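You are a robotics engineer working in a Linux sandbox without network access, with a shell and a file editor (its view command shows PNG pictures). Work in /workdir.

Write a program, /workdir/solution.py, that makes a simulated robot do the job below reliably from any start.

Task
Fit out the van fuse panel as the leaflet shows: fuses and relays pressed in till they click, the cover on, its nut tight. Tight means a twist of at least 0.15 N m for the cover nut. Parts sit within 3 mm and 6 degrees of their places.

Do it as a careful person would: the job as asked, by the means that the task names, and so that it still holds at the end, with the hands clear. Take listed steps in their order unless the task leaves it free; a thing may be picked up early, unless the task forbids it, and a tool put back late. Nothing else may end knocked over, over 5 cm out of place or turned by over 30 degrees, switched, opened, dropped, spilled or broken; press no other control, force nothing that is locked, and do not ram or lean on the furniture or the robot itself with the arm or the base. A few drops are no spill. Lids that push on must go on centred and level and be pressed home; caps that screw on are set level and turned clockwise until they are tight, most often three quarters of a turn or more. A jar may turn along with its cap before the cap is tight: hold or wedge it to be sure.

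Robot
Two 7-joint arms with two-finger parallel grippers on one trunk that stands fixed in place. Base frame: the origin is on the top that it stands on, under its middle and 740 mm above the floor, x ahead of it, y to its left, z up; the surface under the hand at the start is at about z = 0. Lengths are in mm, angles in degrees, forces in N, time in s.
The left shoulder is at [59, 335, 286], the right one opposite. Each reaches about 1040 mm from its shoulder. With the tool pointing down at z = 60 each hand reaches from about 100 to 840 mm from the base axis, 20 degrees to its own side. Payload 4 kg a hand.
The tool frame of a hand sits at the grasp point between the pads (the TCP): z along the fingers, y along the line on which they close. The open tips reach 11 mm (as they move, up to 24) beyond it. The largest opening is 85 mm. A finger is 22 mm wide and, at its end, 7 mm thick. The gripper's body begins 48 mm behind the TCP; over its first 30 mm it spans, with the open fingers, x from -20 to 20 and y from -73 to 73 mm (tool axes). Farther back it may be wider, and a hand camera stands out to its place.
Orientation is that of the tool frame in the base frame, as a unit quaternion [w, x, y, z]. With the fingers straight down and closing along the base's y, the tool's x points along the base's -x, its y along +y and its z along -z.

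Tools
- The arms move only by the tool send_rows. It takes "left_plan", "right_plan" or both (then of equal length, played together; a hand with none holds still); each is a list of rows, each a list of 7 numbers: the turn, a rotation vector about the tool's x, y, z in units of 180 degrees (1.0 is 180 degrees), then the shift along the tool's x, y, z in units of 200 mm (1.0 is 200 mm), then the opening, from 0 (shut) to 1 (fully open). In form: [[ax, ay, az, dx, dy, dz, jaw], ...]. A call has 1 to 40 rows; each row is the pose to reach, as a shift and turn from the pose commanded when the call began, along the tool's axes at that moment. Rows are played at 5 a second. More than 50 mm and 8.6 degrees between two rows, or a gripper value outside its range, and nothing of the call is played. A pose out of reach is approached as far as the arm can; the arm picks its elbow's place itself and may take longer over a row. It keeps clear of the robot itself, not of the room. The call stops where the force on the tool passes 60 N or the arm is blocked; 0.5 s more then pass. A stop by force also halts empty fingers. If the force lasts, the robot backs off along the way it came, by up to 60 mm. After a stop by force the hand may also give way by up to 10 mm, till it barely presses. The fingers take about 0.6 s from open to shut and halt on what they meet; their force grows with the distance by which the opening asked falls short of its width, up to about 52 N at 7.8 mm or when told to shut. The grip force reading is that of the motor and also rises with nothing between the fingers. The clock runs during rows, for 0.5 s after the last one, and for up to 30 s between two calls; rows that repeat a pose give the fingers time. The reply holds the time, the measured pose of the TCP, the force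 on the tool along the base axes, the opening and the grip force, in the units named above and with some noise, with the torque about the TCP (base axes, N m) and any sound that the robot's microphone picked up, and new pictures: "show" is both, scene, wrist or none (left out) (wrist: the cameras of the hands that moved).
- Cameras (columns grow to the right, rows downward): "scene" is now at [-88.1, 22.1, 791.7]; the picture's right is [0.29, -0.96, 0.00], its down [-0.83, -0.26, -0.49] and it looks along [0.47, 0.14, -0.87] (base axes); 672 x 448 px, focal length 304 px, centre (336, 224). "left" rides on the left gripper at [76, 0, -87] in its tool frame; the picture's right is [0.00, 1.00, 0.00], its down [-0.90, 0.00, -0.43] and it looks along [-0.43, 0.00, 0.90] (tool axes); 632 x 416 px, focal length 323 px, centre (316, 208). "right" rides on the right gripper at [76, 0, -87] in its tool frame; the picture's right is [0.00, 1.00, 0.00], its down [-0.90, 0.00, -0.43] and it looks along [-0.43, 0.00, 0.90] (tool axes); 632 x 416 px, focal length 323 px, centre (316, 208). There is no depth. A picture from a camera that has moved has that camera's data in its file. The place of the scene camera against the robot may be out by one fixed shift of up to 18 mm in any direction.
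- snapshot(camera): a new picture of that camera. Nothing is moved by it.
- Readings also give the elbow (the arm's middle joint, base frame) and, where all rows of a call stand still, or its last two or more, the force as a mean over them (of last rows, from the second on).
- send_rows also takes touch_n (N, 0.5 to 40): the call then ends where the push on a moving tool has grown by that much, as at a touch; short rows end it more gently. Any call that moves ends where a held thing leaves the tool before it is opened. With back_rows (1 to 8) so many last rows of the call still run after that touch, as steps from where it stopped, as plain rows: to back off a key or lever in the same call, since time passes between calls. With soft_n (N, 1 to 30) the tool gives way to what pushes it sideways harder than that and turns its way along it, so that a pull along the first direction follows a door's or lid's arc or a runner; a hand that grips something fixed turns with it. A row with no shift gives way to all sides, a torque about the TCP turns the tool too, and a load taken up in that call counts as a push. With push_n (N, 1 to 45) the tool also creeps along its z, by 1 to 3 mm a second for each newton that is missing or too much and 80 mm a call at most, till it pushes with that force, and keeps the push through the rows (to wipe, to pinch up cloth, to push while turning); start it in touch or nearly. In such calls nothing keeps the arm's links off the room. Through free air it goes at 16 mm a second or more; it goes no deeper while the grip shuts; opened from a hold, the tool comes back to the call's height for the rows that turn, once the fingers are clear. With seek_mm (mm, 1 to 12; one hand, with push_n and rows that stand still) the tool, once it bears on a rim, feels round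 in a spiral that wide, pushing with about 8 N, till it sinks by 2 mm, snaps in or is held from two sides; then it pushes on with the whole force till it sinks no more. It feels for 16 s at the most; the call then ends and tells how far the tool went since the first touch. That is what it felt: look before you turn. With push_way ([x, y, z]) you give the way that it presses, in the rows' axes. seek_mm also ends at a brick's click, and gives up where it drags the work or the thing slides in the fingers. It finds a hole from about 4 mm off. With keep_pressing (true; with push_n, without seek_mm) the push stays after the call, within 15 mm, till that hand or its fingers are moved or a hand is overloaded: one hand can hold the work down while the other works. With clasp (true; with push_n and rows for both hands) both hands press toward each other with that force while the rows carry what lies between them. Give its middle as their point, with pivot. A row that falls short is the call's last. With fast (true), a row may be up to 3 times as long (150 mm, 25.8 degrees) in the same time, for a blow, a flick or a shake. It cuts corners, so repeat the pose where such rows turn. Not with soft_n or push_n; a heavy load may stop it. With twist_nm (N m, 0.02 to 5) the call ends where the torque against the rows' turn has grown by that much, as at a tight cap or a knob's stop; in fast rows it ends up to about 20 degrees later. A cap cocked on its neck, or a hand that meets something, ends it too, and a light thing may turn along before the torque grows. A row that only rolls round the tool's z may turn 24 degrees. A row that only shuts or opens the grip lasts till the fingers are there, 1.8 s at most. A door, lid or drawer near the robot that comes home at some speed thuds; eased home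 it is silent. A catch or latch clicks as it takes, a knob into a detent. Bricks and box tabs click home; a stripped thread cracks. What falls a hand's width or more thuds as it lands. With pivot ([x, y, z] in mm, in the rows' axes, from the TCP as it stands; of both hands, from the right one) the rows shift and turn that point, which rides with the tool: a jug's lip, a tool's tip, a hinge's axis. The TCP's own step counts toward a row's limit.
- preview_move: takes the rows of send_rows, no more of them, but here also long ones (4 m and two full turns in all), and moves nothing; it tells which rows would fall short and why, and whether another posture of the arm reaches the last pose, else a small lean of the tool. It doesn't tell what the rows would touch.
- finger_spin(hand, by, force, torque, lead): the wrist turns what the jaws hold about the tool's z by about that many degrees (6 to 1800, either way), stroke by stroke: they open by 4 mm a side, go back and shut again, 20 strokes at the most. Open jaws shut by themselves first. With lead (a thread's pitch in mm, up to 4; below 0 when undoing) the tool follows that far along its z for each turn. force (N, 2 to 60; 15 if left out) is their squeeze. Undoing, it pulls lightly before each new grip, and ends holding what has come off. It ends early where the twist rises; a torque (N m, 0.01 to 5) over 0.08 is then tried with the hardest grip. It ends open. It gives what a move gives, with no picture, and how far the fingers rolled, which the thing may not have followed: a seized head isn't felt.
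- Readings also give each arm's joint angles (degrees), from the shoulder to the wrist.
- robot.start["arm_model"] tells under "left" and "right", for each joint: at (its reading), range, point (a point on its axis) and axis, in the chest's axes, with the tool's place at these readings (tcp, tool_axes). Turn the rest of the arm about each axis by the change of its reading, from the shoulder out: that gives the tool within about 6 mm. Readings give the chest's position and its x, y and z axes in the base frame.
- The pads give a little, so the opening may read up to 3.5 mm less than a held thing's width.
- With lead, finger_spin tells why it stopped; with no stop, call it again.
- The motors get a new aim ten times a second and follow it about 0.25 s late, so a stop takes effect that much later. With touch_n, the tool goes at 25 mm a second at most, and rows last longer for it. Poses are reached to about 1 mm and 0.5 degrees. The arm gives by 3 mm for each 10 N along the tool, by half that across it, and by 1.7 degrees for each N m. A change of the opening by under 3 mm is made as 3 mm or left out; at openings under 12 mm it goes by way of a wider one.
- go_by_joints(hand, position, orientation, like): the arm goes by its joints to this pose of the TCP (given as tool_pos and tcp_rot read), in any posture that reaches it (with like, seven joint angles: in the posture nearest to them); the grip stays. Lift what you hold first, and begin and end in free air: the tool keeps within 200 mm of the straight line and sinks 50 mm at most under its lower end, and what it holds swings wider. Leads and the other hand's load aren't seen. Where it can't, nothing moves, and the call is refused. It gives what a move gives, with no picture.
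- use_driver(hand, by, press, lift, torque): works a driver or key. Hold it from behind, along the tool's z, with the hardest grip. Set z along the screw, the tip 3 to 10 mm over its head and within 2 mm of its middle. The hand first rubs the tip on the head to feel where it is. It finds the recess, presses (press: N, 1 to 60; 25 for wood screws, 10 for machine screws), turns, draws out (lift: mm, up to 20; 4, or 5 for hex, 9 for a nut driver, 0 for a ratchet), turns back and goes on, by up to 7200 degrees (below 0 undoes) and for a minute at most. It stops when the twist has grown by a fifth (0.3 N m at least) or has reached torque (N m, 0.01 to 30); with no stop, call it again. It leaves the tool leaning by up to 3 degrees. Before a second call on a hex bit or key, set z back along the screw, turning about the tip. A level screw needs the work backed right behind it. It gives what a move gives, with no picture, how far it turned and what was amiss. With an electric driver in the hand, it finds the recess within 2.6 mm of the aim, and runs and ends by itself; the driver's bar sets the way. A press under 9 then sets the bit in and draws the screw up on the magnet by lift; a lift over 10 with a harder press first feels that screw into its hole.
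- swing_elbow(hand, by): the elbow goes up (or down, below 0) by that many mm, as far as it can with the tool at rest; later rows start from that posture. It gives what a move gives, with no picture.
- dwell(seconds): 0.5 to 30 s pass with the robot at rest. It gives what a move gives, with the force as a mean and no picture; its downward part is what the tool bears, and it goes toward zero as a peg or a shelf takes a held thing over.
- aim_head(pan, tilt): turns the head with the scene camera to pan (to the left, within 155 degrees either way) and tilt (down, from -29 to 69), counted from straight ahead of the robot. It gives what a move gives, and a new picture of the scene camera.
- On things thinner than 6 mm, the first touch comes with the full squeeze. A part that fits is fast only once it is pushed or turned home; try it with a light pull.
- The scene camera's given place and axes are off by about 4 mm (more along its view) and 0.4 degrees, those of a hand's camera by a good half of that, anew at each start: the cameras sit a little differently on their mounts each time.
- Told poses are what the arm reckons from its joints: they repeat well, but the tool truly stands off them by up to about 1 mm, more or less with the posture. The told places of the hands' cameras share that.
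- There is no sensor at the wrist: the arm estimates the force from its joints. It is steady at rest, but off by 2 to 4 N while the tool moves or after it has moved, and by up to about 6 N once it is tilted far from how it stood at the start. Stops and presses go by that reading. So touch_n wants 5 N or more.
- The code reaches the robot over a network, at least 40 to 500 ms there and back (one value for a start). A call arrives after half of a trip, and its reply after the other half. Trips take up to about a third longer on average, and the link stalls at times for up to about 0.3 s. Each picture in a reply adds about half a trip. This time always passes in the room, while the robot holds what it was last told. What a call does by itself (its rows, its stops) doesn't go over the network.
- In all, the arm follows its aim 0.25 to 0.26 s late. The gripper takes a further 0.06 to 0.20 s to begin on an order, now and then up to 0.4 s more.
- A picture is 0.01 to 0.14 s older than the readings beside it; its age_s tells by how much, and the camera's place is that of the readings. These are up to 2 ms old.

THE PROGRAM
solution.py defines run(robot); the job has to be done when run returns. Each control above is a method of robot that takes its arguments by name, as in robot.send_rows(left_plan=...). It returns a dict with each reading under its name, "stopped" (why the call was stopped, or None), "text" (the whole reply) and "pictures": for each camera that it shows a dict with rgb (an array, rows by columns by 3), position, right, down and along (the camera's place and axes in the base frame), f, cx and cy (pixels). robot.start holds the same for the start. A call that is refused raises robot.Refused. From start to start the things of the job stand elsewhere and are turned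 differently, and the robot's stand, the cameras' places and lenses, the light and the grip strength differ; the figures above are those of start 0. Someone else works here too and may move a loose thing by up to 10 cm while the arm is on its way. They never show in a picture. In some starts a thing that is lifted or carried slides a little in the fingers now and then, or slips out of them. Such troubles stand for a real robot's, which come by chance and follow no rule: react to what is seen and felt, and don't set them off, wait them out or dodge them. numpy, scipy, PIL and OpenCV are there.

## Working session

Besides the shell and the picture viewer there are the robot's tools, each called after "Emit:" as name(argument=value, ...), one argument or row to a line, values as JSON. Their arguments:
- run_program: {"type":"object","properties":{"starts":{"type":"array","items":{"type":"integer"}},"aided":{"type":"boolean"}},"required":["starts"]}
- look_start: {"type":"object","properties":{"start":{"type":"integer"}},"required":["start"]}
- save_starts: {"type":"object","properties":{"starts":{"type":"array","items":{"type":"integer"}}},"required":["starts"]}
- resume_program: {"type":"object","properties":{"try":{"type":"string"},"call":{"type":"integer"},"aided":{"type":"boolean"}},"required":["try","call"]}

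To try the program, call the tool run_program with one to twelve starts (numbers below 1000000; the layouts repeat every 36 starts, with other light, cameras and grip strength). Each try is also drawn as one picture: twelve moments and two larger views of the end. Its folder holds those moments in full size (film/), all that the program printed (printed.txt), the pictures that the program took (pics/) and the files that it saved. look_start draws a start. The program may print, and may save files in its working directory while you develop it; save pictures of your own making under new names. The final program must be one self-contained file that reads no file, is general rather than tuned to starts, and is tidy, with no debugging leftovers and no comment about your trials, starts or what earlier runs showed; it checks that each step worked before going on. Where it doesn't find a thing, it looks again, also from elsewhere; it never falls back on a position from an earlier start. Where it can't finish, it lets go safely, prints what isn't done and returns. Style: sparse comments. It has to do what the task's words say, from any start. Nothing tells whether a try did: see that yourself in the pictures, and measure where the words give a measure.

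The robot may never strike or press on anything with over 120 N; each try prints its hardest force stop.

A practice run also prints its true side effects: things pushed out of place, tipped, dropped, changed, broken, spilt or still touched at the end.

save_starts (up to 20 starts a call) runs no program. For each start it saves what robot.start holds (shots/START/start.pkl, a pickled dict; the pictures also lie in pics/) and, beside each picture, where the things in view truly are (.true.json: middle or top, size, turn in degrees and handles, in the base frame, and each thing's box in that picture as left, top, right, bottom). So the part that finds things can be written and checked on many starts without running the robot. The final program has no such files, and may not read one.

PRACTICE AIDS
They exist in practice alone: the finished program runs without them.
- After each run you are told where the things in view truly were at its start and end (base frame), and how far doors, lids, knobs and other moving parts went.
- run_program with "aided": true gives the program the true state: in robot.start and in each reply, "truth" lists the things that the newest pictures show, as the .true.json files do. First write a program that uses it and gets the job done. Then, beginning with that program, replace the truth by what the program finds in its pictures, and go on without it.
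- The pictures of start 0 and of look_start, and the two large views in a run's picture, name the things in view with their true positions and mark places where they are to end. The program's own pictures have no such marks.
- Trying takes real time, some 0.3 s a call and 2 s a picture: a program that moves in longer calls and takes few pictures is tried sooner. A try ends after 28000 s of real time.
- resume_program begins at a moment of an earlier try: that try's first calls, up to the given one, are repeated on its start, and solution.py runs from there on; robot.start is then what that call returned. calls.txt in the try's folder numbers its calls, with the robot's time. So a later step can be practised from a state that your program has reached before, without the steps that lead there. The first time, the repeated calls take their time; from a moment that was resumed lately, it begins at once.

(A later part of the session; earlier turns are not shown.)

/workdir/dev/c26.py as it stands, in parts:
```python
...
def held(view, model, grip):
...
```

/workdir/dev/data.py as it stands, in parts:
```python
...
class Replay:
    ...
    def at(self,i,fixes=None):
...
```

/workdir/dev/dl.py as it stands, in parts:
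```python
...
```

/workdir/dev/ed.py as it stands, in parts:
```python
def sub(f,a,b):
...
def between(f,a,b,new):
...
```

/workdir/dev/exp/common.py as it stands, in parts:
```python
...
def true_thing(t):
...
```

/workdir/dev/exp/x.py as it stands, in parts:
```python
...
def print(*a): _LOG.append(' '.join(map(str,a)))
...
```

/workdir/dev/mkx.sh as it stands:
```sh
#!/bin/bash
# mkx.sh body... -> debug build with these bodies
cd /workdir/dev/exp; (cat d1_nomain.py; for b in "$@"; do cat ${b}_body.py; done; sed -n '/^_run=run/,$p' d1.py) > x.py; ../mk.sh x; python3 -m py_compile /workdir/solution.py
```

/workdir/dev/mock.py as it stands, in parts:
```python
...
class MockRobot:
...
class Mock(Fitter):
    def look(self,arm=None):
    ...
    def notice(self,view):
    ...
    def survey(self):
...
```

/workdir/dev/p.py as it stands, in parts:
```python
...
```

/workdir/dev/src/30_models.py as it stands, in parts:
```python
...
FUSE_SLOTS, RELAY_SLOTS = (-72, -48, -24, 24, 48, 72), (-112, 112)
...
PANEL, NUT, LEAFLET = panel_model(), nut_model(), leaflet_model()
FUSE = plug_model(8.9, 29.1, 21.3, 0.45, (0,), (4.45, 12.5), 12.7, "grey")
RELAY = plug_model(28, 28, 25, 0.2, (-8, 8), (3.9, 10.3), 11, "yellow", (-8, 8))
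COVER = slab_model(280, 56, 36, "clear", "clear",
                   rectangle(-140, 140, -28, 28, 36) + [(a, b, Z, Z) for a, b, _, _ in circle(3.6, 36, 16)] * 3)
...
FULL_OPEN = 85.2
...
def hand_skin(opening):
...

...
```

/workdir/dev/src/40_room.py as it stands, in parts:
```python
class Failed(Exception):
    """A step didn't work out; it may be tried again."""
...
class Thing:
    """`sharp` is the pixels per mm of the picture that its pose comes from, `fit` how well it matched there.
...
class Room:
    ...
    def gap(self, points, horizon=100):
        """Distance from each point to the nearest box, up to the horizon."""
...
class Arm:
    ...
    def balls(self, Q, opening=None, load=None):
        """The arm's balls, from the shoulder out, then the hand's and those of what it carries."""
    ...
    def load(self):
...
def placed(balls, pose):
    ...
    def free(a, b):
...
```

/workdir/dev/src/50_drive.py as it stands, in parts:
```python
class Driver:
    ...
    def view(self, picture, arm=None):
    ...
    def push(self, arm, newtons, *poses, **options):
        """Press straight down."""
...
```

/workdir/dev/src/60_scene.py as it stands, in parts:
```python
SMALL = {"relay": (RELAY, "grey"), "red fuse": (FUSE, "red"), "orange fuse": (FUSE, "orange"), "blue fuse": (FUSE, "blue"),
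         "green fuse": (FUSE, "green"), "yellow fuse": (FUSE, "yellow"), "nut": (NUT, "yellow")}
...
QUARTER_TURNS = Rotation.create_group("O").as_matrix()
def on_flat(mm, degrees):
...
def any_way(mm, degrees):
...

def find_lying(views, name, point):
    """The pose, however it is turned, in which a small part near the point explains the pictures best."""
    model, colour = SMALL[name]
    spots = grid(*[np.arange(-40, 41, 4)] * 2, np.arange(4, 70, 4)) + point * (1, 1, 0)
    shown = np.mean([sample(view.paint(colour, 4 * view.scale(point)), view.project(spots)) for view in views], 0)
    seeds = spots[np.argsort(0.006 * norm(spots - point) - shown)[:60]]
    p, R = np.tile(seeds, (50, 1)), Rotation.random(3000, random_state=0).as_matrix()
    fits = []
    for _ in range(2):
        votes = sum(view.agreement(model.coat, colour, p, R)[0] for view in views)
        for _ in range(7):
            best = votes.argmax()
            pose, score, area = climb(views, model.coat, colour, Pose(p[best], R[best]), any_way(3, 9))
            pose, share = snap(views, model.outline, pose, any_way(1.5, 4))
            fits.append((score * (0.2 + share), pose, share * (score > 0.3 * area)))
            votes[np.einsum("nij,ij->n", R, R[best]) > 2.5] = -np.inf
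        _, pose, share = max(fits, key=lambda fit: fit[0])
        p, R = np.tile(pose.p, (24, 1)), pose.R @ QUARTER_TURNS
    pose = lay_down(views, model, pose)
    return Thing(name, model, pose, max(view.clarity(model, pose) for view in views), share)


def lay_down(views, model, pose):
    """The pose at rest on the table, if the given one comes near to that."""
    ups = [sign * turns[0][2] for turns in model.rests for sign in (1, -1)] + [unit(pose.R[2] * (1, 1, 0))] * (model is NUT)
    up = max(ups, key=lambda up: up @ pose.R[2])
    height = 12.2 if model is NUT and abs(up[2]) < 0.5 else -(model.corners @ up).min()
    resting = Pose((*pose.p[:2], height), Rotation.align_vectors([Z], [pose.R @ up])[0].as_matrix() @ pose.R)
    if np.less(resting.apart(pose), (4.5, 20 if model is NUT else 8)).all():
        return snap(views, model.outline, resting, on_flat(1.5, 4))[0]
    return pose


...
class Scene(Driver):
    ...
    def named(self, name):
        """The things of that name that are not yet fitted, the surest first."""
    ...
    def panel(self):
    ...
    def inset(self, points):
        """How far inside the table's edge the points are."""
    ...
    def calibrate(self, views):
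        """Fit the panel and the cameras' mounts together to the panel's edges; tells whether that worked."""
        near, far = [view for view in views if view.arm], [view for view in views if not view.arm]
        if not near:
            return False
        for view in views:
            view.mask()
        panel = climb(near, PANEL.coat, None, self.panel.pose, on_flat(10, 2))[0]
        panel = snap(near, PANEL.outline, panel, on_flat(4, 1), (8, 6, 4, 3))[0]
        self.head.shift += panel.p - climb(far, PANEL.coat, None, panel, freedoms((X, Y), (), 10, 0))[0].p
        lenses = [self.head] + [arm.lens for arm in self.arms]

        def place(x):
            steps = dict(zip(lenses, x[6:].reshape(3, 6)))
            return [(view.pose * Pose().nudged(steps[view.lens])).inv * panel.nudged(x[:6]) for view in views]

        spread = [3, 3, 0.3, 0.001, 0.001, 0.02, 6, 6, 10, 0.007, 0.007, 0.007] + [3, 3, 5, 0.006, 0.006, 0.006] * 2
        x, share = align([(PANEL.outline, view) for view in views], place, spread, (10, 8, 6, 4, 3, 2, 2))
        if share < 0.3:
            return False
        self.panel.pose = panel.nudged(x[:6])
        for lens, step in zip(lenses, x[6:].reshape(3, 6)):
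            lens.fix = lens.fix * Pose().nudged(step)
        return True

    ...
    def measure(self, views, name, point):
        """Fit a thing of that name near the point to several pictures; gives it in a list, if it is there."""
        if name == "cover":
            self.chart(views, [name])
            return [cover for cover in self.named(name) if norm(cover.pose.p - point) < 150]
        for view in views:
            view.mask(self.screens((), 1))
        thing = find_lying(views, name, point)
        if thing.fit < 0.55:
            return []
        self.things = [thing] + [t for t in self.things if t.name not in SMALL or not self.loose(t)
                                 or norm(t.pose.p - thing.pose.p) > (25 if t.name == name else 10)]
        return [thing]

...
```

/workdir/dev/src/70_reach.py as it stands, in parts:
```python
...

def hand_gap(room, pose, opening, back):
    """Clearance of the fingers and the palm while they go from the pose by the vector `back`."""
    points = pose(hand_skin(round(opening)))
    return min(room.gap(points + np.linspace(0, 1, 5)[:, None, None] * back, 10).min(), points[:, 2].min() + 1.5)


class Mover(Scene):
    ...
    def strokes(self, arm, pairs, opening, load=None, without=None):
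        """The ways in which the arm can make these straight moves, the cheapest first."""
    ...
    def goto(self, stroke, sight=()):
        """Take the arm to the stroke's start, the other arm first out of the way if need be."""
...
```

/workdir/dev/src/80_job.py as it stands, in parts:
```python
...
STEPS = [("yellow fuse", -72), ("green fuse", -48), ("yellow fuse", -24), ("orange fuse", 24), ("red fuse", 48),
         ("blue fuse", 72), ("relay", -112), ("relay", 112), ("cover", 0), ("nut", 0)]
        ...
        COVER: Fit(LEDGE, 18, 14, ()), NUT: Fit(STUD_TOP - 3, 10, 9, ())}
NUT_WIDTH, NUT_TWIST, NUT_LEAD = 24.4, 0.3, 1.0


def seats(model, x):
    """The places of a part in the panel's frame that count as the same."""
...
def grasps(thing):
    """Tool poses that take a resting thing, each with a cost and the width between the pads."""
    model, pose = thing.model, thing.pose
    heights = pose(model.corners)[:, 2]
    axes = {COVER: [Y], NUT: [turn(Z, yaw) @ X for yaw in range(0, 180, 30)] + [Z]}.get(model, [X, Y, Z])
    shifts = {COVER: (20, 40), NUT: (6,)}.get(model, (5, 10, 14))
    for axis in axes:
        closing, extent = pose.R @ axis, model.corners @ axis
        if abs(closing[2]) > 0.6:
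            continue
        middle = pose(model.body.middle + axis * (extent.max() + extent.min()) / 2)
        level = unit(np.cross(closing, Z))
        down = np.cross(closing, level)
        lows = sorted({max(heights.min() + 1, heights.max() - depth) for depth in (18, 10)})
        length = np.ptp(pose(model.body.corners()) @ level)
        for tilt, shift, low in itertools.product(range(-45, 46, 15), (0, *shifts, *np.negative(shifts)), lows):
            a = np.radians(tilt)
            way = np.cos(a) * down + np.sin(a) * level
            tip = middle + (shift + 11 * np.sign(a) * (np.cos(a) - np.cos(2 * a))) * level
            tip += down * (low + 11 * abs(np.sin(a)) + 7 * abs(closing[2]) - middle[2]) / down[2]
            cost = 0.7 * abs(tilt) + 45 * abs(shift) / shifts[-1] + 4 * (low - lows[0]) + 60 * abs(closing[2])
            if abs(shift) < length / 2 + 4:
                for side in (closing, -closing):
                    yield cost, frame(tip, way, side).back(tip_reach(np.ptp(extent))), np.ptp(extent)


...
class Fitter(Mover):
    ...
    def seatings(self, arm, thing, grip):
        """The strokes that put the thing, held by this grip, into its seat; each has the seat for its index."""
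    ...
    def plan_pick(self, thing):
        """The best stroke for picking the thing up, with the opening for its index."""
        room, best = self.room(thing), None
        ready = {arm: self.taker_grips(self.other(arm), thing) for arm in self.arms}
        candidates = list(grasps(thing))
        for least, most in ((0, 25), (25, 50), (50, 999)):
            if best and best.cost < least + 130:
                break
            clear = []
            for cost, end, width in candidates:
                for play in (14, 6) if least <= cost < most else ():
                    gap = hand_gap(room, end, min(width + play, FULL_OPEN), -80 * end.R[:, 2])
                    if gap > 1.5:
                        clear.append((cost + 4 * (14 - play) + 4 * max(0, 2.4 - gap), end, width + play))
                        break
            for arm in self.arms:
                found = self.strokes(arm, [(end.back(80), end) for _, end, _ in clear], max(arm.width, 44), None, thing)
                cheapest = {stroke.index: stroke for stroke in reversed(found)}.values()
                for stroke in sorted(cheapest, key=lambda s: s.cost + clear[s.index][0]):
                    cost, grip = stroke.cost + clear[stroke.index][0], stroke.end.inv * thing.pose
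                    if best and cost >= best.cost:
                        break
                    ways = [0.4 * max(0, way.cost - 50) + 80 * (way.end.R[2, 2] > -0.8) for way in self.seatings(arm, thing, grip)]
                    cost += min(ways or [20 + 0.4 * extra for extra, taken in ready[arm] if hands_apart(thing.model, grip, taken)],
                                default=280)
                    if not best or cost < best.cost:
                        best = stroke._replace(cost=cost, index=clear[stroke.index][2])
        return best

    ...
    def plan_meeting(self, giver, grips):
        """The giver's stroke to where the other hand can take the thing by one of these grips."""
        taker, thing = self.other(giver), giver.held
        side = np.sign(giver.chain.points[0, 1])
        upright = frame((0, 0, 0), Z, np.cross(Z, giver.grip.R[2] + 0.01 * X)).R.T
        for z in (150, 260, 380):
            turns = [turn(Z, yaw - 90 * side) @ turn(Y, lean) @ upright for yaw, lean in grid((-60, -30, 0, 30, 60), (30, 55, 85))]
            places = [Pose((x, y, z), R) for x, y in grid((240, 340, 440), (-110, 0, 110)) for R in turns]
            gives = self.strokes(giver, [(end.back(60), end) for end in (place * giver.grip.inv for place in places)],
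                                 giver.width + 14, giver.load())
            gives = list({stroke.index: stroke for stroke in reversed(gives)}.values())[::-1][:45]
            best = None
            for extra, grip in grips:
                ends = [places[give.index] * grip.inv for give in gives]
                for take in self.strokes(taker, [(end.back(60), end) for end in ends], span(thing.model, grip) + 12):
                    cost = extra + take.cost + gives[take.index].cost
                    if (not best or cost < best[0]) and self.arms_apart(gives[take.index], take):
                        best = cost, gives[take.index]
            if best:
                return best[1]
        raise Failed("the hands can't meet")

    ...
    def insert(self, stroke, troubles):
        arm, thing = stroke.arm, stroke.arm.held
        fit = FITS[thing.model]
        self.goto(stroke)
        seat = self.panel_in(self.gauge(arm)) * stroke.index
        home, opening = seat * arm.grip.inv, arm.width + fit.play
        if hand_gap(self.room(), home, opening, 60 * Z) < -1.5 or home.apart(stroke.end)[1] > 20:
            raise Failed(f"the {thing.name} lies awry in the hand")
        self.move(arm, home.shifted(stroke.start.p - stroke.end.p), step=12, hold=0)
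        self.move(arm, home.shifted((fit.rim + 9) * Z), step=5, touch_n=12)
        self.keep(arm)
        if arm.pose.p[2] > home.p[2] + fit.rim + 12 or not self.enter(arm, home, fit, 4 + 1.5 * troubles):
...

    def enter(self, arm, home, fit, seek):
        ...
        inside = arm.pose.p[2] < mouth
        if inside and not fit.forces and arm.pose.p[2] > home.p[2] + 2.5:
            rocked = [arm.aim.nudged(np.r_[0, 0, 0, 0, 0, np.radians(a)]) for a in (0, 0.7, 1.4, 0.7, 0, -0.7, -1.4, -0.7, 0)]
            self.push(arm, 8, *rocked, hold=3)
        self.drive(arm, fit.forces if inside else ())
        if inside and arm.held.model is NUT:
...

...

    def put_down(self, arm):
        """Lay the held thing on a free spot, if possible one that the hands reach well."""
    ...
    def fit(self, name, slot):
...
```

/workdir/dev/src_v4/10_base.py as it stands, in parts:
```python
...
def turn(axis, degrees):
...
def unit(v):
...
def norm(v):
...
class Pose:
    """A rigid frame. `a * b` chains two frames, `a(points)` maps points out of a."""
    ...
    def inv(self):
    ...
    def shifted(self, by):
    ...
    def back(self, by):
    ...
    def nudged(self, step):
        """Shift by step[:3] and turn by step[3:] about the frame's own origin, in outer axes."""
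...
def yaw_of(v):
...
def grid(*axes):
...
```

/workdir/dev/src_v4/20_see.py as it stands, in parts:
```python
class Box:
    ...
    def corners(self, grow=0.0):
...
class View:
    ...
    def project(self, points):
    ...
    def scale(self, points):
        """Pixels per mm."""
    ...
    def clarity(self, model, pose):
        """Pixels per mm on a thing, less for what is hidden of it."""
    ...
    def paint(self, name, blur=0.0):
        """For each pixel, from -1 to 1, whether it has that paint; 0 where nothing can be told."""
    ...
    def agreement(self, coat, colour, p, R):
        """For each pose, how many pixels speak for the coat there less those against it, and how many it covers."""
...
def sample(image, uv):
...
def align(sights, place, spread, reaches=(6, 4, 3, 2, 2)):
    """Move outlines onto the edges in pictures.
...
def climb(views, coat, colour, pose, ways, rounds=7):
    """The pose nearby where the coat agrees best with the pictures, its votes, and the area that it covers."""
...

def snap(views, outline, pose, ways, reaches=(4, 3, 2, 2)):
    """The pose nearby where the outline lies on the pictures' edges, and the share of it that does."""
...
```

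View /workdir/view/a.png

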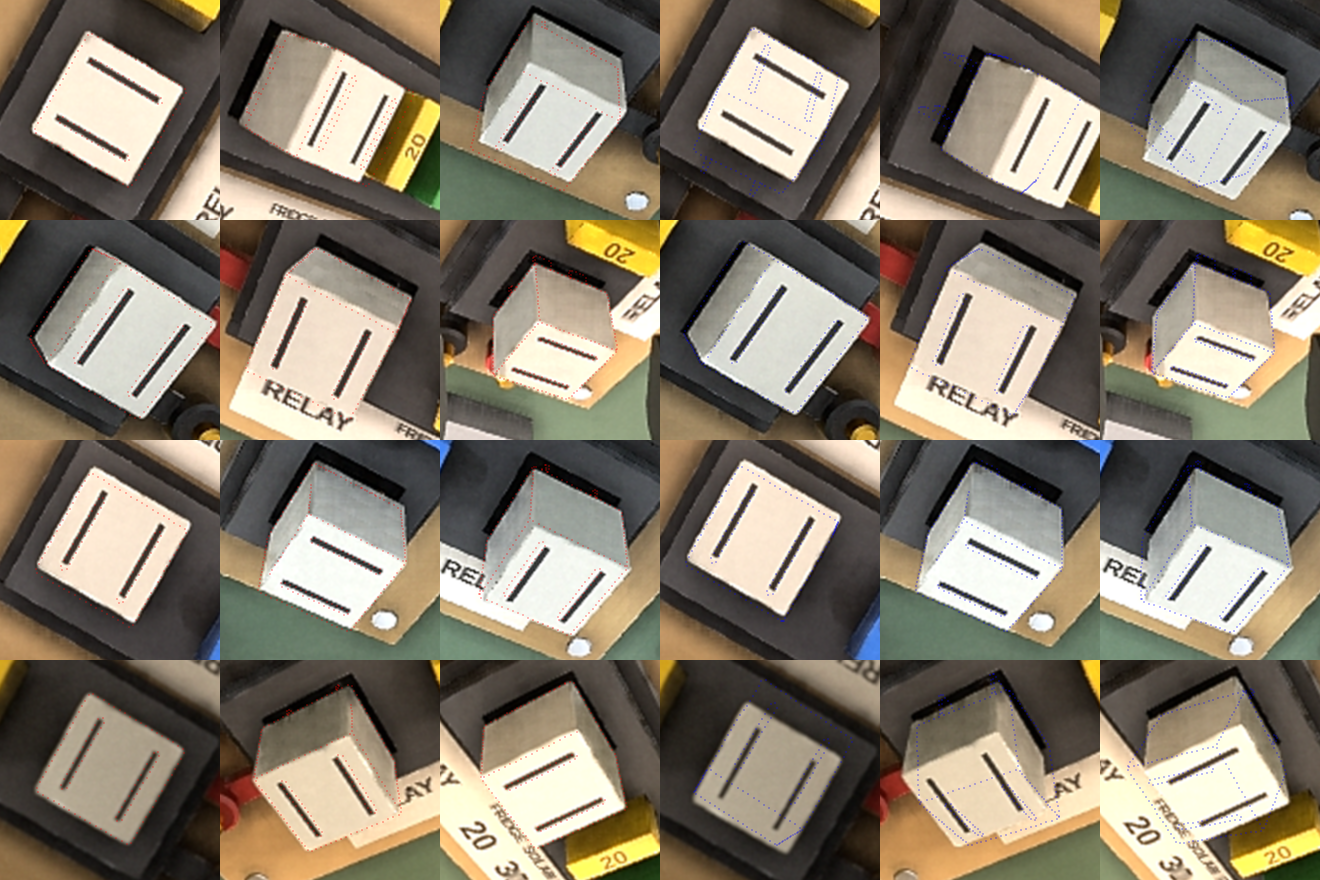

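```bash
cd /workdir/dev; cat > e.py <<'EOF'
from ed import *
between(20,'def snap(views','','''def snap(views, outline, pose, ways, reaches=(4, 3, 2, 2), slack=0.0):
    """The pose nearby where the outline lies on the pictures' edges, and the share of it that does.

    Each camera may be off sideways by about `slack` mm.
    """
    cameras, n = [view.pose.inv for view in views], len(ways)

    def place(x):
        moved, shifts = pose.nudged(x[:n] @ ways), x[n:].reshape(-1, 2) if slack else np.zeros((len(views), 2))
        return [camera.shifted((*slack * shift, 0)) * moved for camera, shift in zip(cameras, shifts)]

    x, share = align([(outline, view) for view in views], place, np.ones(n + 2 * len(views) * bool(slack)), reaches)
    return pose.nudged(x[:n] @ ways), share
''')
between(60,'def find_lying','def lay_down','''def find_lying(views, name, point, likely=()):
    """The pose, however it is turned, in which a small part near the point explains the pictures best."""
    model, colour = SMALL[name]

    def refine(pose):
        pose, share = snap(views, model.outline, pose, any_way(1.5, 4), slack=0.6)
        votes, area = np.sum([view.agreement(model.coat, colour, pose.p[None], pose.R[None]) for view in views], 0)[:, 0]
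        return votes * (0.1 + share), pose, share * (votes > 0.3 * area)

    spots = grid(*[np.arange(-40, 41, 4)] * 2, np.arange(4, 70, 4)) + point * (1, 1, 0)
    shown = np.mean([sample(view.paint(colour, 4 * view.scale(point)), view.project(spots)) for view in views], 0)
    seeds = spots[np.argsort(0.006 * norm(spots - point) - shown)[:60]]
    p, R = np.tile(seeds, (50, 1)), Rotation.random(3000, random_state=0).as_matrix()
    fits = [refine(pose) for pose in likely]
    for _ in range(2):
        votes = sum(view.agreement(model.coat, colour, p, R)[0] for view in views)
        for _ in range(7):
            best = votes.argmax()
            fits.append(refine(climb(views, model.coat, colour, Pose(p[best], R[best]), any_way(3, 9))[0]))
            votes[np.einsum("nij,ij->n", R, R[best]) > 2.5] = -np.inf
        _, pose, share = max(fits, key=lambda fit: fit[0])
        p, R = np.tile(pose.p, (24, 1)), pose.R @ QUARTER_TURNS
    pose = lay_down(views, model, pose)
    return Thing(name, model, pose, max(view.clarity(model, pose) for view in views), share)


''')
sub(60,'return snap(views, model.outline, resting, on_flat(1.5, 4))[0]','return snap(views, model.outline, resting, on_flat(1.5, 4), slack=0.6)[0]')
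sub(60,'''        thing = find_lying(views, name, point)
''','''        slots = {FUSE: FUSE_SLOTS, RELAY: RELAY_SLOTS}.get(SMALL[name][0], ())
        standing = [self.panel.pose * Pose(p) for p in grid(slots, [0], range(42, 55, 3))]
        thing = find_lying(views, name, point, [pose for pose in standing if norm((pose.p - point)[:2]) < 50])
''')
EOF
python3 e.py; cat > t3.py <<'EOF'
from data import *
import time
for run in ('034_start5','034_start31','032_start1','032_start25','032_start31','032_start35'):
    R=Replay(run); idx=[i for i,r in enumerate(R.rec) if 'look_over' in r['stack'] and i>10]
    groups=[]
    for i in idx:
        if groups and groups[-1][-1]==i-1 and len(groups[-1])<3: groups[-1].append(i)
        else: groups.append([i])
    for g in groups:
        if len(g)<2: continue
        V=[R.at(i) for i in g]; D=R.D
        point=V[0].pose.p+190*V[0].pose.R@unit((0,-0.18,1))
        F=[t.pose.p for t in D.things if t.fitted]
        T=[t for t in V[-1].truth if t['name']!='brown fuse' and true_thing(t).name in SMALL and all(norm(np.array(t['centre'])[:2]-f[:2])>4 for f in F)]
        if not T: continue
        t=min(T,key=lambda t:norm(t['centre']-point)); name=true_thing(t).name
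        t0=time.time(); f=D.measure(V,name,point)
        if not f: print(run,g,name,'off',(point-t['centre']).round(),'NONE'); continue
        f=f[0]; c=f.pose((f.model.corners.min(0)+f.model.corners.max(0))/2)
        print(run,g,name,'off',(point-t['centre']).round(),'d',(c-t['centre']).round(1),'tilt %.0f true %.0f'%(np.degrees(np.arccos(f.pose.R[2,2].clip(-1,1))),t['tilt']),f'fit {f.fit:.2f} {time.time()-t0:.1f}s')
EOF
export OMP_NUM_THREADS=1 OPENBLAS_NUM_THREADS=1; python3 t3.py;  python3 p.py 034_start31 'park|look_at' | awk '/FIT cover/{f=1} /FIT nut/{f=0} f' | cut -c1-230
```

```text
034_start5 [36, 37, 38] orange fuse off [ 6. -3.  1.] d [ 0.1 -0.4 -0.5] tilt 90 true 90 fit 0.90 1.0s
034_start5 [46, 47, 48] red fuse off [13.  3. -4.] d [0.4 0.  1.8] tilt 90 true 90 fit 0.93 1.2s
034_start5 [63, 64, 65] relay off [ -3.  -4. -10.] d [ 1.   0.1 -0.3] tilt 2 true 2 fit 0.96 1.7s
034_start5 [66, 67, 68] relay off [-42. -29. -20.] d [ 0.8 -0.2  0.3] tilt 2 true 2 fit 0.95 1.6s
034_start5 [75, 76, 77] relay off [ -1.   2. -12.] d [ 0.3 -0.6  0.4] tilt 3 true 3 fit 0.95 1.7s
034_start31 [15, 16, 17] yellow fuse off [ 4. -5. -4.] d [0.9 0.  1.8] tilt 108 true 110 fit 0.91 1.0s
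034_start31 [20, 21, 22] yellow fuse off [ 4. -6. -5.] d [-0.4  0.   0.2] tilt 110 true 111 fit 0.93 1.1s
034_start31 [36, 37, 38] yellow fuse off [-1. -0. -7.] d [ 0.1 -0.9 -0.5] tilt 7 true 3 fit 0.74 1.2s
034_start31 [45, 46, 47] orange fuse off [ 1. -8. -5.] d [ 0.1 -1.3 -2.1] tilt 32 true 31 fit 0.65 1.3s
034_start31 [60, 61, 62] blue fuse off [-1.  0. -8.] d [ 0.3  0.6 -0.5] tilt 2 true 2 fit 0.77 1.1s
034_start31 [71, 72, 73] relay off [-0.  1. -8.] d [0.5 0.5 0.3] tilt 3 true 3 fit 0.95 1.7s
034_start31 [74, 75, 76] relay off [ 42.  24. -34.] d [ 0.9  1.  -0.4] tilt 2 true 3 fit 0.81 1.8s
034_start31 [77, 78, 79] relay off [-74.  -3. -37.] NONE
034_start31 [83, 84, 85] relay off [  8. -34. -13.] d [ 0.9  0.9 -0.9] tilt 3 true 3 fit 0.96 1.7s
034_start31 [86, 87, 88] relay off [ 43.  -7. -37.] d [ 0.6  0.4 -1.5] tilt 2 true 3 fit 0.79 1.7s
034_start31 [89, 90, 91] relay off [  3.  45. -11.] d [-0.3  1.3 -0.4] tilt 3 true 3 fit 0.94 1.8s
034_start31 [110, 111, 112] nut off [-1. -1.  3.] d [-0.  -0.5  0. ] tilt 0 true 0 fit 0.75 0.9s
032_start1 [30, 31, 32] relay off [ 7. -3. -5.] d [-0.6  0.2 -1. ] tilt 104 true 105 fit 0.97 1.7s
032_start25 [29, 30, 31] relay off [-6. -3. -3.] d [-0.3  0.5  1.3] tilt 105 true 105 fit 0.93 1.9s
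032_start31 [44, 45, 46] nut off [-0. -2.  3.] d [-0.  -0.1  0. ] tilt 0 true 0 fit 0.90 0.7s
032_start31 [49, 50, 51] nut off [-8. -2.  2.] d [-0.7  0.8  0. ] tilt 0 true 0 fit 0.88 0.7s
032_start35 [20, 21, 22] orange fuse off [ 7.  4. -4.] d [ 0.6 -0.3 -0.5] tilt 90 true 90 fit 0.91 1.1s
[526 1363s] === FIT cover 0
[528 1366s] grasp cover right cost 15 tilt 15 open 70 sharp 0.86 fit 0.92 up [0. 0. 1.] [ 376.37 -444.7     0.  ] d [ 0.37 -0.7   0.  ] yaw -0.8
[532 1376s]    width 56.5
[532 1376s] insert right
[539 1393s] panel_in [0. 0. 0.] 0.0
[542 1401s]    . send_rows right {'touch_n': 7} p [ 245.2 -245.7   74.1] F [0.4 0.  3.2] w 56.5 | stopped in row 12 (right hand): touch
[543 1404s]    . send_rows right {'push_n': 8} p [ 244.8 -245.4   67.7] F [ 1.1 -0.6  0.5] w 56.5 |
the cover didn't go home; trying again
[544 1408s] PUT_DOWN right
[552 1421s] grasp cover right cost 19 tilt 15 open 70 sharp 0.91 fit 0.80 up [0. 0. 1.] [ 401.03 -120.04    0.  ] d [1.03 0.96 0.  ] yaw 0.4
[556 1432s]    width 56.5
[556 1432s] insert right
[561 1439s] panel_in [0. 0. 0.] 0.0
[564 1447s]    . send_rows right {'touch_n': 7} p [ 245.  -246.    73.7] F [ 0.5  0.  -0.7] w 56.5 | stopped in row 11 (right hand): touch
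[565 1450s]    . send_rows right {'push_n': 8} p [ 244.3 -246.    66.3] F [ 0.8 -1.3  6.9] w 56.5 |
[566 1452s]    . send_rows right {'push_n': 3} p [ 244.4 -246.1   66.4] F [ 1.  -1.5  1.1] w 56.5 |
[569 1458s]    done
```

```bash
cd /workdir/dev; cat > e.py <<'EOF'
from ed import *
sub(60,'spread = [3, 3, 0.3, 0.001','spread = [3, 3, 0.03, 0.001')
sub(60,'if thing.fit < 0.55:','if thing.fit < 0.58:')
sub(80,'''        if inside and not fit.forces and arm.pose.p[2] > home.p[2] + 2.5:
            rocked = [arm.aim.nudged(np.r_[0, 0, 0, 0, 0, np.radians(a)]) for a in (0, 0.7, 1.4, 0.7, 0, -0.7, -1.4, -0.7, 0)]
            self.push(arm, 8, *rocked, hold=3)
''','''        for newtons in (8, 11):
            if inside and not fit.forces and arm.pose.p[2] > home.p[2] + 2.5:
                rocked = [arm.aim.nudged(np.r_[0, 0, 0, 0, 0, np.radians(0.7 * k)]) for k in (0, 1, 2, 1, 0, -1, -2, -1, 0)]
                self.push(arm, newtons, *rocked, hold=5)
''')
EOF
python3 e.py; ./mkx.sh d3; export OMP_NUM_THREADS=1 OPENBLAS_NUM_THREADS=1; timeout 200 python3 mock.py '[14]' v | cut -c1-700 | awk '$2<-120 || NF>30' | head -30
```

```text
14 cpu 48s sim 542s calls 300 pics 31 exposed 1 deep (-1, 'r', 8, array([409., 284., 661.]), 91) p p | yel L29/t0/w14 m150 p iR33/t0 p | gre L21/t0/w14 m150 iR26/t0 | yel p L55/t15/w14 m150 iR49/t0 p | ora p L39/t15/w14 m150 iR19/t0 p | red R65/t15/w14 m150 iL72/t0 p | blu L28/t0/w14 m150 iR15/t0 p | rel R24/t0/w14 m150 iL15/t0 | rel R60/t15/w14 m150 iL65/t0 | cov R0/t0/w14 iR4/t0 p | nut L0/t0/w14 iL38/t0 p sweep150 p p p
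```

Emit:
look_start(
  start=32,
)

```text
clock: 0.0
left_tool_pos: [427.6, 335.8, 368.6]
left_tcp_rot: [0.0, -0.001, 1.0, -0.001]
left_wrist_force: [0.0, 0.0, 0.0]
left_torque: [0.0, 0.0, 0.0]
left_width: 85.2
left_finger_force: 0.1
left_joint angles: [121.2, -39.1, 74.7, 88.6, 38.2, 100.6, 137.6]
left_elbow: [203.0, 547.9, 616.1]
right_tool_pos: [474.7, -777.6, 247.4]
right_tcp_rot: [0.0, -0.003, 1.0, 0.003]
right_wrist_force: [0.2, 0.0, 1.3]
right_torque: [0.0, 0.03, 0.0]
right_width: 85.2
right_finger_force: 0.1
right_joint angles: [-24.4, 55.9, 71.2, 51.1, -52.5, 98.7, -107.3]
right_elbow: [377.2, -484.0, 517.0]
chest position: [-0.1, -0.2, 285.7]
chest axes: [[1.0, 0.0005, 0.0], [-0.0005, 1.0, -0.0001], [0.0, 0.0001, 1.0]]
head pan, tilt: [-17.0, 50.6]
pictures: runs/035_start32/pics/000_scene.png, runs/035_start32/pics/000_right.png, runs/035_start32/pics/000_left.png
```

```bash
cd /workdir/dev; python3 - <<'EOF'
import cv2,numpy as np
a=cv2.imread('/workdir/runs/035_start32/pics/000_scene.png'); b=cv2.imread('/workdir/runs/035_start32/pics/000_right.png')
b=cv2.resize(b,(int(632*448/416),448)); cv2.imwrite('/workdir/view/a.png',np.clip(np.hstack([a,b])*1.4,0,255).astype('u1'))
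EOF
cat > t2.py <<'EOF'
from mock import *
for s in range(36):
    R=MockRobot(s); F=Mock(R); R.F=F
    F.look_at=lambda *a,**k:None
    F.survey(); P=F.panel.pose
    for a in F.arms:
        b=a.balls(a.q)[0]; y=F.back.inv(b[:,:3])[:,1]+b[:,3]
        if y.max()>-60: print(s,a.name,'tcp',P.inv(a.pose.p).round(),'back',P.inv(F.back.p)[1].round(),'deepest',y.max().round(),y.argmin(),'wrist',P.inv(b[14,:3]).round(),'elbow',P.inv(b[8,:3]).round(),'free',a in F.free)
EOF
export OMP_NUM_THREADS=1 OPENBLAS_NUM_THREADS=1; python3 t2.py
```

```text
(no output)
```

View /workdir/view/a.png

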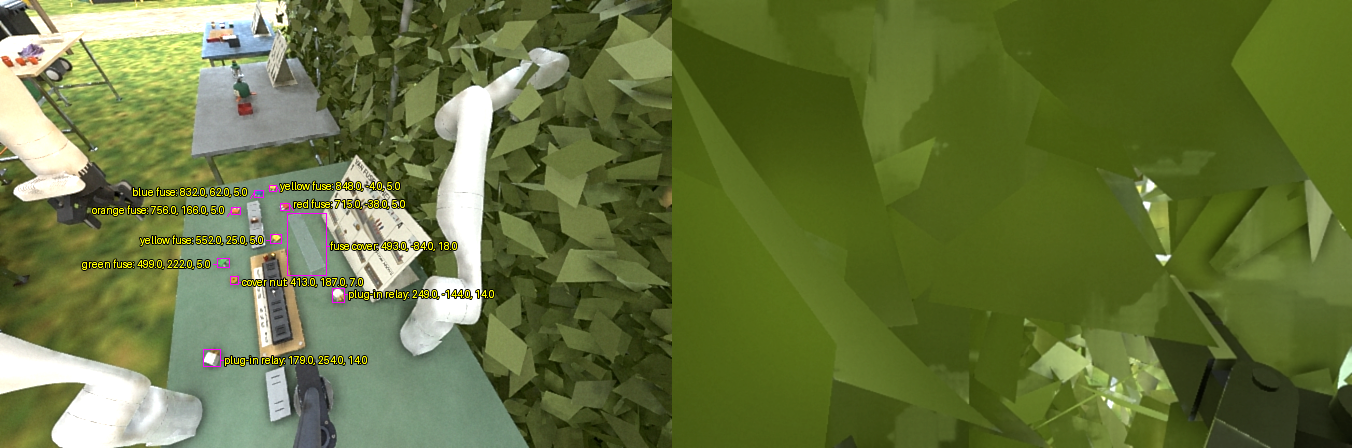

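```bash
cd /workdir/dev; sed -i 's/: print(s,a.name/: builtins.print(s,a.name/' t2.py; export OMP_NUM_THREADS=1 OPENBLAS_NUM_THREADS=1; python3 t2.py & cat > t4.py <<'EOF'
from mock import *
import mock
R=MockRobot(32); mock.R=R; F=Mock(R); R.F=F; F.survey()
P=builtins.print
P('panel',F.panel.pose.p,yaw_of(F.panel.pose.R[:,0]))
arm=F.free[0]
for name,slot in STEPS[:8]:
    F.slot=slot; t=F.named(name)[0]
    # grips that can be seated
    t0=time.time(); ok=[]
    ref=Thing(t.name,t.model,Pose((0,0,t.pose.p[2]),t.pose.R))
    for cost,end,width in grasps(ref):
        grip=end.inv*ref.pose; w=F.seatings(arm,t,grip)
        if w: ok.append((round(cost),round(np.degrees(np.arccos(-end.R[2,2]))),round(width),round(w[0].cost),round(np.degrees(np.arccos(-w[0].end.R[2,2])))))
    s=F.plan_pick(t)
    P(name,slot,len(ok),sorted(ok)[:6],'pick',s and round(s.cost),f'{time.time()-t0:.1f}s')
    t.pose=F.panel.pose*seats(t.model,slot)[0]; t.fitted=True
EOF
python3 t4.py; wait
```

```text
panel [304.83  60.71   0.  ] -180.0
yellow fuse -72 4 [(64, 45, 29, 134, 45), (64, 45, 29, 135, 45), (76, 45, 29, 128, 45), (76, 45, 29, 128, 45)] pick 319 1.0s
green fuse -48 4 [(64, 45, 29, 134, 45), (64, 45, 29, 143, 45), (76, 45, 29, 128, 45), (76, 45, 29, 132, 45)] pick 212 1.5s
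yellow fuse -24 4 [(64, 45, 29, 135, 45), (64, 45, 29, 148, 45), (76, 45, 29, 129, 45), (76, 45, 29, 135, 45)] pick 291 1.5s
orange fuse 24 4 [(64, 45, 29, 140, 45), (64, 45, 29, 144, 45), (76, 45, 29, 128, 45), (76, 45, 29, 132, 45)] pick 202 1.4s
red fuse 48 4 [(64, 45, 29, 148, 45), (64, 45, 29, 155, 45), (76, 45, 29, 136, 45), (76, 45, 29, 145, 45)] pick 308 1.2s
blue fuse 72 2 [(64, 45, 29, 148, 45), (76, 45, 29, 136, 45)] pick 319 1.1s
relay -112 8 [(64, 45, 28, 148, 45), (64, 45, 28, 148, 45), (76, 45, 28, 149, 45), (76, 45, 28, 150, 45), (96, 45, 28, 153, 45), (96, 45, 28, 153, 45)] pick 228 3.2s
relay 112 0 [] pick 330 2.3s
32 right tcp [-170.  838.  247.] back 501.0 deepest 419.0 0 wrist [-169.  841.  557.] elbow [-72. 545. 517.] free False
```

```bash
cd /workdir; ls runs | tr '\n' ' '; for d in runs/*start32; do [ -f $d/printed.txt ] && (echo; echo $d; wc -l $d/printed.txt; grep -E 'stopped|BUMP|hardest' $d/printed.txt | cut -c1-260 | head -12); done; ls dev/*.md dev/notes* 2>/dev/null
```

```text
003_start1 004_start3 005_start3 006_start3 007_start3 008_start3 009_start3 010_start3 011_start3 012_start3 013_start3 014_start3 015_start3 016_start3 017_start3 018_start3 019_start3 020_start3 021_start1 021_start22 022_start22 023_start22 024_start22 025_start1 025_start22 026_start1 026_start32 027_start32 028_start32 029_start32 030_start1 031_start0 031_start14 031_start28 031_start7 032_start1 032_start22 032_start25 032_start31 032_start35 032_start5 033_start3 033_start31 033_start5 034_start3 034_start31 034_start5 035_start32 
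runs/026_start32
130 runs/026_start32/printed.txt
[47 227s]    . send_rows left {'touch_n': 8} p [-185.5   79.9   43.9] F [-0.5  0.   0.5] w 28.0 | stopped in row 10 (left hand): touch

runs/027_start32
7 runs/027_start32/printed.txt
[1 2s] BUMP right from [ -24.4   55.9   71.2   51.1  -52.5   98.7 -107.3] to [ -23.4   55.9   71.2   51.1  -52.5   98.7 -107.3] at [ -24.7   55.    68.2   50.8  -50.    97.6 -108.8] (np.float64(7.692037970884962), np.float64(1.1355460605173635)) [[-84.0, 550.0

runs/028_start32
33 runs/028_start32/printed.txt

runs/029_start32
63 runs/029_start32/printed.txt
[4 10s]    . send_rows right {'touch_n': 8} p [ 482.  -762.2  341.1] F [ 1.9 -1.8  1.4] w 85.2 | the right upper arm leant on something, up to 69 N | hardest press of base, trunk or arm so far: 68 N | stops so far: 1 | stopped in row 3 (right hand): the arm wa
[5 11s]    . go_by_joints right {} p [ 488.3 -756.8  340.5] F [-1.4 -3.   2.2] w 85.2 | hardest press of base, trunk or arm so far: 68 N | stops so far: 1
[6 12s]    . go_by_joints right {} p [ 490.9 -755.6  340.5] F [ -2.2 -11.5   2. ] w 85.2 | hardest press of base, trunk or arm so far: 68 N | stops so far: 1
[6 12s] BUMP right from [ -29.4   51.1   65.2   33.3  -48.8  110.7 -116.3] to [ -27.78   51.36   68.18   34.27  -50.92  110.63 -115.15] at [ -30.    51.2   64.5   32.5  -49.4  111.1 -116.2] (np.float64(5.468890803671865), np.float64(1.0496197582808189)) [[-55.
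[7 13s]    . go_by_joints right {} p [ 488.2 -756.6  340. ] F [0.8 0.6 1.8] w 85.2 | hardest press of base, trunk or arm so far: 68 N | stops so far: 1
[8 14s]    . go_by_joints right {} p [ 483.4 -761.9  341.1] F [ 3.   0.  -1.4] w 85.2 | hardest press of base, trunk or arm so far: 68 N | stops so far: 1
[9 16s]    . go_by_joints right {} p [ 483.1 -762.2  341.2] F [ 3.2 -0.2 -1.3] w 85.2 | hardest press of base, trunk or arm so far: 68 N | stops so far: 1
[10 16s]    . go_by_joints right {} p [ 480.7 -762.5  348.3] F [ 1.8 -1.3 -0.6] w 85.2 | hardest press of base, trunk or arm so far: 68 N | stops so far: 1
[11 17s]    . go_by_joints right {} p [ 477.9 -761.3  355.6] F [ 4.  -0.2  1.2] w 85.2 | hardest press of base, trunk or arm so far: 68 N | stops so far: 1
[12 18s]    . go_by_joints right {} p [ 474.2 -761.9  362.5] F [ 5.  -1.2 -1.5] w 85.2 | hardest press of base, trunk or arm so far: 68 N | stops so far: 1
[13 19s]    . go_by_joints right {} p [ 472.2 -762.9  364.8] F [ 6.2 -2.8 -9.8] w 84.8 | hardest press of base, trunk or arm so far: 68 N | stops so far: 1
[13 19s] BUMP right from [ -29.5   48.7   65.6   34.1  -47.4  110.5 -116.2] to [ -29.57   47.61   64.56   34.23  -45.81  110.3  -116.  ] at [ -29.    47.7   63.2   34.9  -43.7  109.  -116.5] (np.float64(6.256633764459071), np.float64(1.00722333681307)) [[-43.0
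```

```bash
cd /workdir/dev; cat > e.py <<'EOF'
from ed import *
sub(80,'itertools.product(range(-45, 46, 15), (0, *shifts','itertools.product(range(-60, 61, 15), (0, *shifts')
sub(80,'''                                default=280)
''','''                                default=USELESS)
''')
sub(80,'''NUT_WIDTH, NUT_TWIST, NUT_LEAD = 24.4, 0.3, 1.0
''','''NUT_WIDTH, NUT_TWIST, NUT_LEAD = 24.4, 0.3, 1.0
USELESS = 400  # the cost of a grip that serves only to lay a part elsewhere
''')
between(80,'    def put_down(self, arm):','''        self.goto(stroke)
        self.notice(self.look(arm))
        balls = placed''','''    def layings(self, arm, opening):
        """Strokes that lay the held thing on a free spot, first those where the hands reach it well."""
        model, grip, room = arm.held.model, arm.grip, self.room()
        flips = [np.eye(3), turn(Z, 180)] + [turn(X, 180)] * (model is NUT)
        R = min((model.rests[0][0] @ flip @ grip.R.T for flip in flips), key=lambda R: R[2, 2])
        R = turn(np.cross(R[:, 2], -Z) + 1e-9, max(0, np.degrees(np.arccos(np.clip(-R[2, 2], -1, 1))) - 50)) @ R
        lowest = (np.vstack([grip(model.corners), hand_skin(round(arm.width))]) @ R[2]).min()
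        reach = cdist(self.cells, [a.foot[0].p * (1, 1, 0) for a in self.free])
        costs = (np.maximum(340 - reach, 0) + np.maximum(reach - 600, 0)).sum(1) + 0.1 * norm(self.cells - arm.pose.p)
        costs += 4 * np.maximum(85 - room.gap(self.cells + 8 * Z), 0) + 4 * np.maximum(90 - self.inset(self.cells), 0)
        costs += 100 * np.maximum(0.6 - self.seen, 0) + 300 * (norm(self.cells - self.hint) < 60)
        for _ in range(25):
            spot, ends = self.cells[costs.argmin()], []
            costs[norm(self.cells - spot) < 50] = np.inf
            for yaw in range(0, 360, 30 if model is not COVER else 15):
                turned = turn(Z, yaw) @ R
                end = Pose(spot - (turned @ grip.p) * (1, 1, 0) + (1.5 - lowest) * Z, turned)
                balls = placed(model.balls, end * grip)
                if (room.gap(balls[:, :3]) - balls[:, 3]).min() > 4 and self.inset(balls).min() > 45 \\
                        and hand_gap(room, end, opening + 10, -80 * turned[:, 2]) > 1.5:
                    ends.append(end)
            yield from cheapest(self.strokes(arm, [(end.back(80), end) for end in ends], opening, arm.load()))

    def put_down(self, arm):
        """Lay the held thing on the table, if possible so that it can be taken from there to its seat."""
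        thing, grip, opening = arm.held, arm.grip, min(arm.width + 14, FULL_OPEN)
        options = []
        for stroke in itertools.islice(self.layings(arm, opening), 40):
            plan = self.plan_pick(Thing(thing.name, thing.model, stroke.end * grip))
            options.append((plan.cost if plan else np.inf, stroke))
            if options[-1][0] < 100 + 8 * len(options) or min(cost for cost, _ in options) < 8 * len(options):
                break
        if not options:
            raise Failed(f"there is no room to put the {thing.name} down")
        stroke = min(options, key=lambda option: option[0])[1]
''')
sub(70,'''def hand_gap(room''','''def cheapest(strokes):
    """Of strokes in the order of their costs, the first for each index."""
    return sorted({stroke.index: stroke for stroke in reversed(strokes)}.values(), key=lambda stroke: stroke.cost)


def hand_gap(room''')
sub(80,'''                cheapest = {stroke.index: stroke for stroke in reversed(found)}.values()
                for stroke in sorted(cheapest, key''','''                for stroke in sorted(cheapest(found), key''')
sub(80,'''            gives = self.strokes(giver, [(end.back(60), end) for end in (place * giver.grip.inv for place in places)],
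                                 giver.width + 14, giver.load())
            gives = list({stroke.index: stroke for stroke in reversed(gives)}.values())[::-1][:45]
''','''            pairs = [(end.back(60), end) for end in (place * giver.grip.inv for place in places)]
            gives = cheapest(self.strokes(giver, pairs, giver.width + 14, giver.load()))[:45]
''')
EOF
python3 e.py; export OMP_NUM_THREADS=1 OPENBLAS_NUM_THREADS=1; python3 t4.py & timeout 500 python3 mock.py '[32]' | cut -c1-1200; wait
```

```text
panel [304.83  60.71   0.  ] -180.0
yellow fuse -72 8 [(64, 45, 29, 134, 45), (64, 45, 29, 135, 45), (74, 60, 29, 28, 30), (74, 60, 29, 42, 30), (76, 45, 29, 128, 45), (76, 45, 29, 128, 45)] pick 439 1.1s
green fuse -48 8 [(64, 45, 29, 134, 45), (64, 45, 29, 143, 45), (74, 60, 29, 27, 30), (74, 60, 29, 40, 30), (76, 45, 29, 128, 45), (76, 45, 29, 132, 45)] pick 212 1.6s
yellow fuse -24 8 [(64, 45, 29, 135, 45), (64, 45, 29, 148, 45), (74, 60, 29, 27, 30), (74, 60, 29, 41, 30), (76, 45, 29, 129, 45), (76, 45, 29, 135, 45)] pick 411 1.7s
orange fuse 24 8 [(64, 45, 29, 140, 45), (64, 45, 29, 144, 45), (74, 60, 29, 26, 30), (74, 60, 29, 41, 30), (76, 45, 29, 128, 45), (76, 45, 29, 132, 45)] pick 139 1.6s
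red fuse 48 8 [(64, 45, 29, 148, 45), (64, 45, 29, 155, 45), (74, 60, 29, 24, 30), (74, 60, 29, 39, 30), (76, 45, 29, 136, 45), (76, 45, 29, 145, 45)] pick 428 1.4s
blue fuse 72 6 [(64, 45, 29, 148, 45), (74, 60, 29, 24, 30), (74, 60, 29, 42, 30), (76, 45, 29, 136, 45), (87, 60, 29, 9, 30), (87, 60, 29, 23, 30)] pick 439 1.2s
relay -112 16 [(64, 45, 28, 148, 45), (64, 45, 28, 148, 45), (74, 60, 28, 17, 30), (74, 60, 28, 27, 30), (76, 45, 28, 149, 45), (76, 45, 28, 150, 45)] pick 228 3.7s
relay 112 8 [(74, 60, 28, 36, 30), (74, 60, 28, 36, 30), (87, 60, 28, 29, 30), (87, 60, 28, 31, 30), (106, 60, 28, 28, 30), (106, 60, 28, 36, 30)] pick 450 3.0s
32 cpu 19s sim 17s calls 7 pics 3 exposed 0 deep (0,) | yel L400/t0/w14 PUT EXC Traceback (most recent call last):
  File "/workdir/dev/mock.py", line 96, in <module>
    try: F.fit(*step)
         ~~~~~^^^^^^^
  File "/workdir/dev/src/80_job.py", line 372, in fit
    self.put_down(arm)
    ~~~~~~~~~~~~~^^^^^
  File "/workdir/dev/mock.py", line 75, in put_down
    def put_down(self,arm): self.robot.log.append('PUT'); super().put_down(arm)
                                                          ~~~~~~~~~~~~~~~~^^^^^
  File "/workdir/dev/src/80_job.py", line 331, in put_down
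    balls = placed(model.balls, stroke.end * grip)
                   ^^^^^
NameError: name 'model' is not defined. Did you mean: 'Model'?
```

```bash
cd /workdir/dev; cat > e.py <<'EOF'
from ed import *
sub(80,'if options[-1][0] < 100 + 8 * len(options) or min(cost for cost, _ in options) < 8 * len(options):','if min(cost for cost, _ in options) < 100 + 8 * len(options):')
sub(80,'''        balls = placed(model.balls, stroke.end * grip)
''','''        balls = placed(thing.model.balls, stroke.end * grip)
''')
EOF
python3 e.py; export OMP_NUM_THREADS=1 OPENBLAS_NUM_THREADS=1; timeout 500 python3 mock.py '[3,31,24,27]' | cut -c1-600 & timeout 500 python3 mock.py '[32]' | cut -c1-1200; wait; python3 -m pyflakes --version; ./mkx.sh
```

```text
32 cpu 133s sim 436s calls 230 pics 32 exposed 0 deep (0,) | yel L400/t0/w14 PUT L152/t60/w14 iL43/t30 | gre L181/t45/w14 iL142/t45 | yel L421/t30/w14 PUT L189/t45/w14 iL163/t45 | ora L111/t60/w14 iL40/t30 | red L410/t15/w14 PUT L109/t60/w14 iL37/t30 | blu L421/t30/w14 PUT L109/t60/w14 iL38/t30 | rel L215/t45/w14 iL154/t45 | rel L441/t45/w14 PUT L133/t60/w14 iL38/t30 | cov L0/t0/w14 iL12/t0 | nut L0/t0/w14 iL6/t0 sweep150 p p
3 cpu 28s sim 409s calls 226 pics 25 exposed 0 deep (0,) p | yel L57/t15/w14 m150 p iR20/t0 | gre p R30/t0/w14 m150 iL19/t0 p | yel STUCK(hidden) | ora p R33/t0/w14 m150 iL23/t0 p | red p R26/t0/w14 m150 iL8/t0 p | blu p R26/t0/w14 m150 iL22/t0 p | rel L35/t0/w14 m150 iR23/t0 p | rel STUCK(hidden) | cov p L0/t0/w14 iL12/t0 | nut L21/t30/w14 iL7/t30 sweep150 p p
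31 cpu 28s sim 478s calls 270 pics 31 exposed 9 deep (-25, 'l', 19, array([-171.,  332.,  390.]), 0) p | yel R26/t0/w14 m150 iL15/t0 | gre p R47/t0/w14 m150 iL21/t0 p | yel p R48/t30/w14 m150 iL23/t0 p | ora p R29/t0/w14 m150 iL24/t0 p | red p R31/t0/w14 m150 iL24/t0 p | blu p R28/t0/w14 m150 iL27/t0 p | rel p R38/t15/w14 m150 iL11/t0 | rel R43/t15/w14 m150 iL21/t15 | cov p L21/t30/w14 iL16/t30 | nut L28/t30/w14 iL5/t30 sweep150 p p
24 cpu 46s sim 477s calls 257 pics 28 exposed 11 deep (-33, 'r', 8, array([423., 323., 671.]), 4) p | yel p L60/t30/w14 m150 iR30/t15 p | gre L27/t0/w14 m150 iR20/t15 | yel L23/t0/w14 m150 p iR29/t0 p | ora L23/t0/w14 m150 p iR23/t0 p | red p L29/t0/w14 m150 iR20/t0 | blu STUCK(hidden) | rel R46/t15/w14 m150 p iL38/t0 | rel R67/t15/w14 m150 iL33/t30 p | cov L26/t15/w14 iL61/t15 | nut L10/t15/w14 iL48/t15 sweep150 p p p
27 cpu 37s sim 428s calls 238 pics 28 exposed 0 deep (0,) p p | yel L39/t15/w14 m150 p iR24/t0 p | gre L21/t0/w14 m150 p iR21/t0 | yel STUCK(hidden) | ora L23/t0/w14 m150 p iR17/t0 | red L21/t0/w14 m150 iR15/t0 | blu L21/t0/w14 m150 iR13/t0 | rel p R68/t15/w14 m150 iL20/t0 | rel R47/t0/w14 m150 iL67/t0 p | cov L0/t0/w14 iL41/t0 | nut L0/t0/w14 iL29/t0 sweep150 p p p
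python3.13: No module named pyflakes
```

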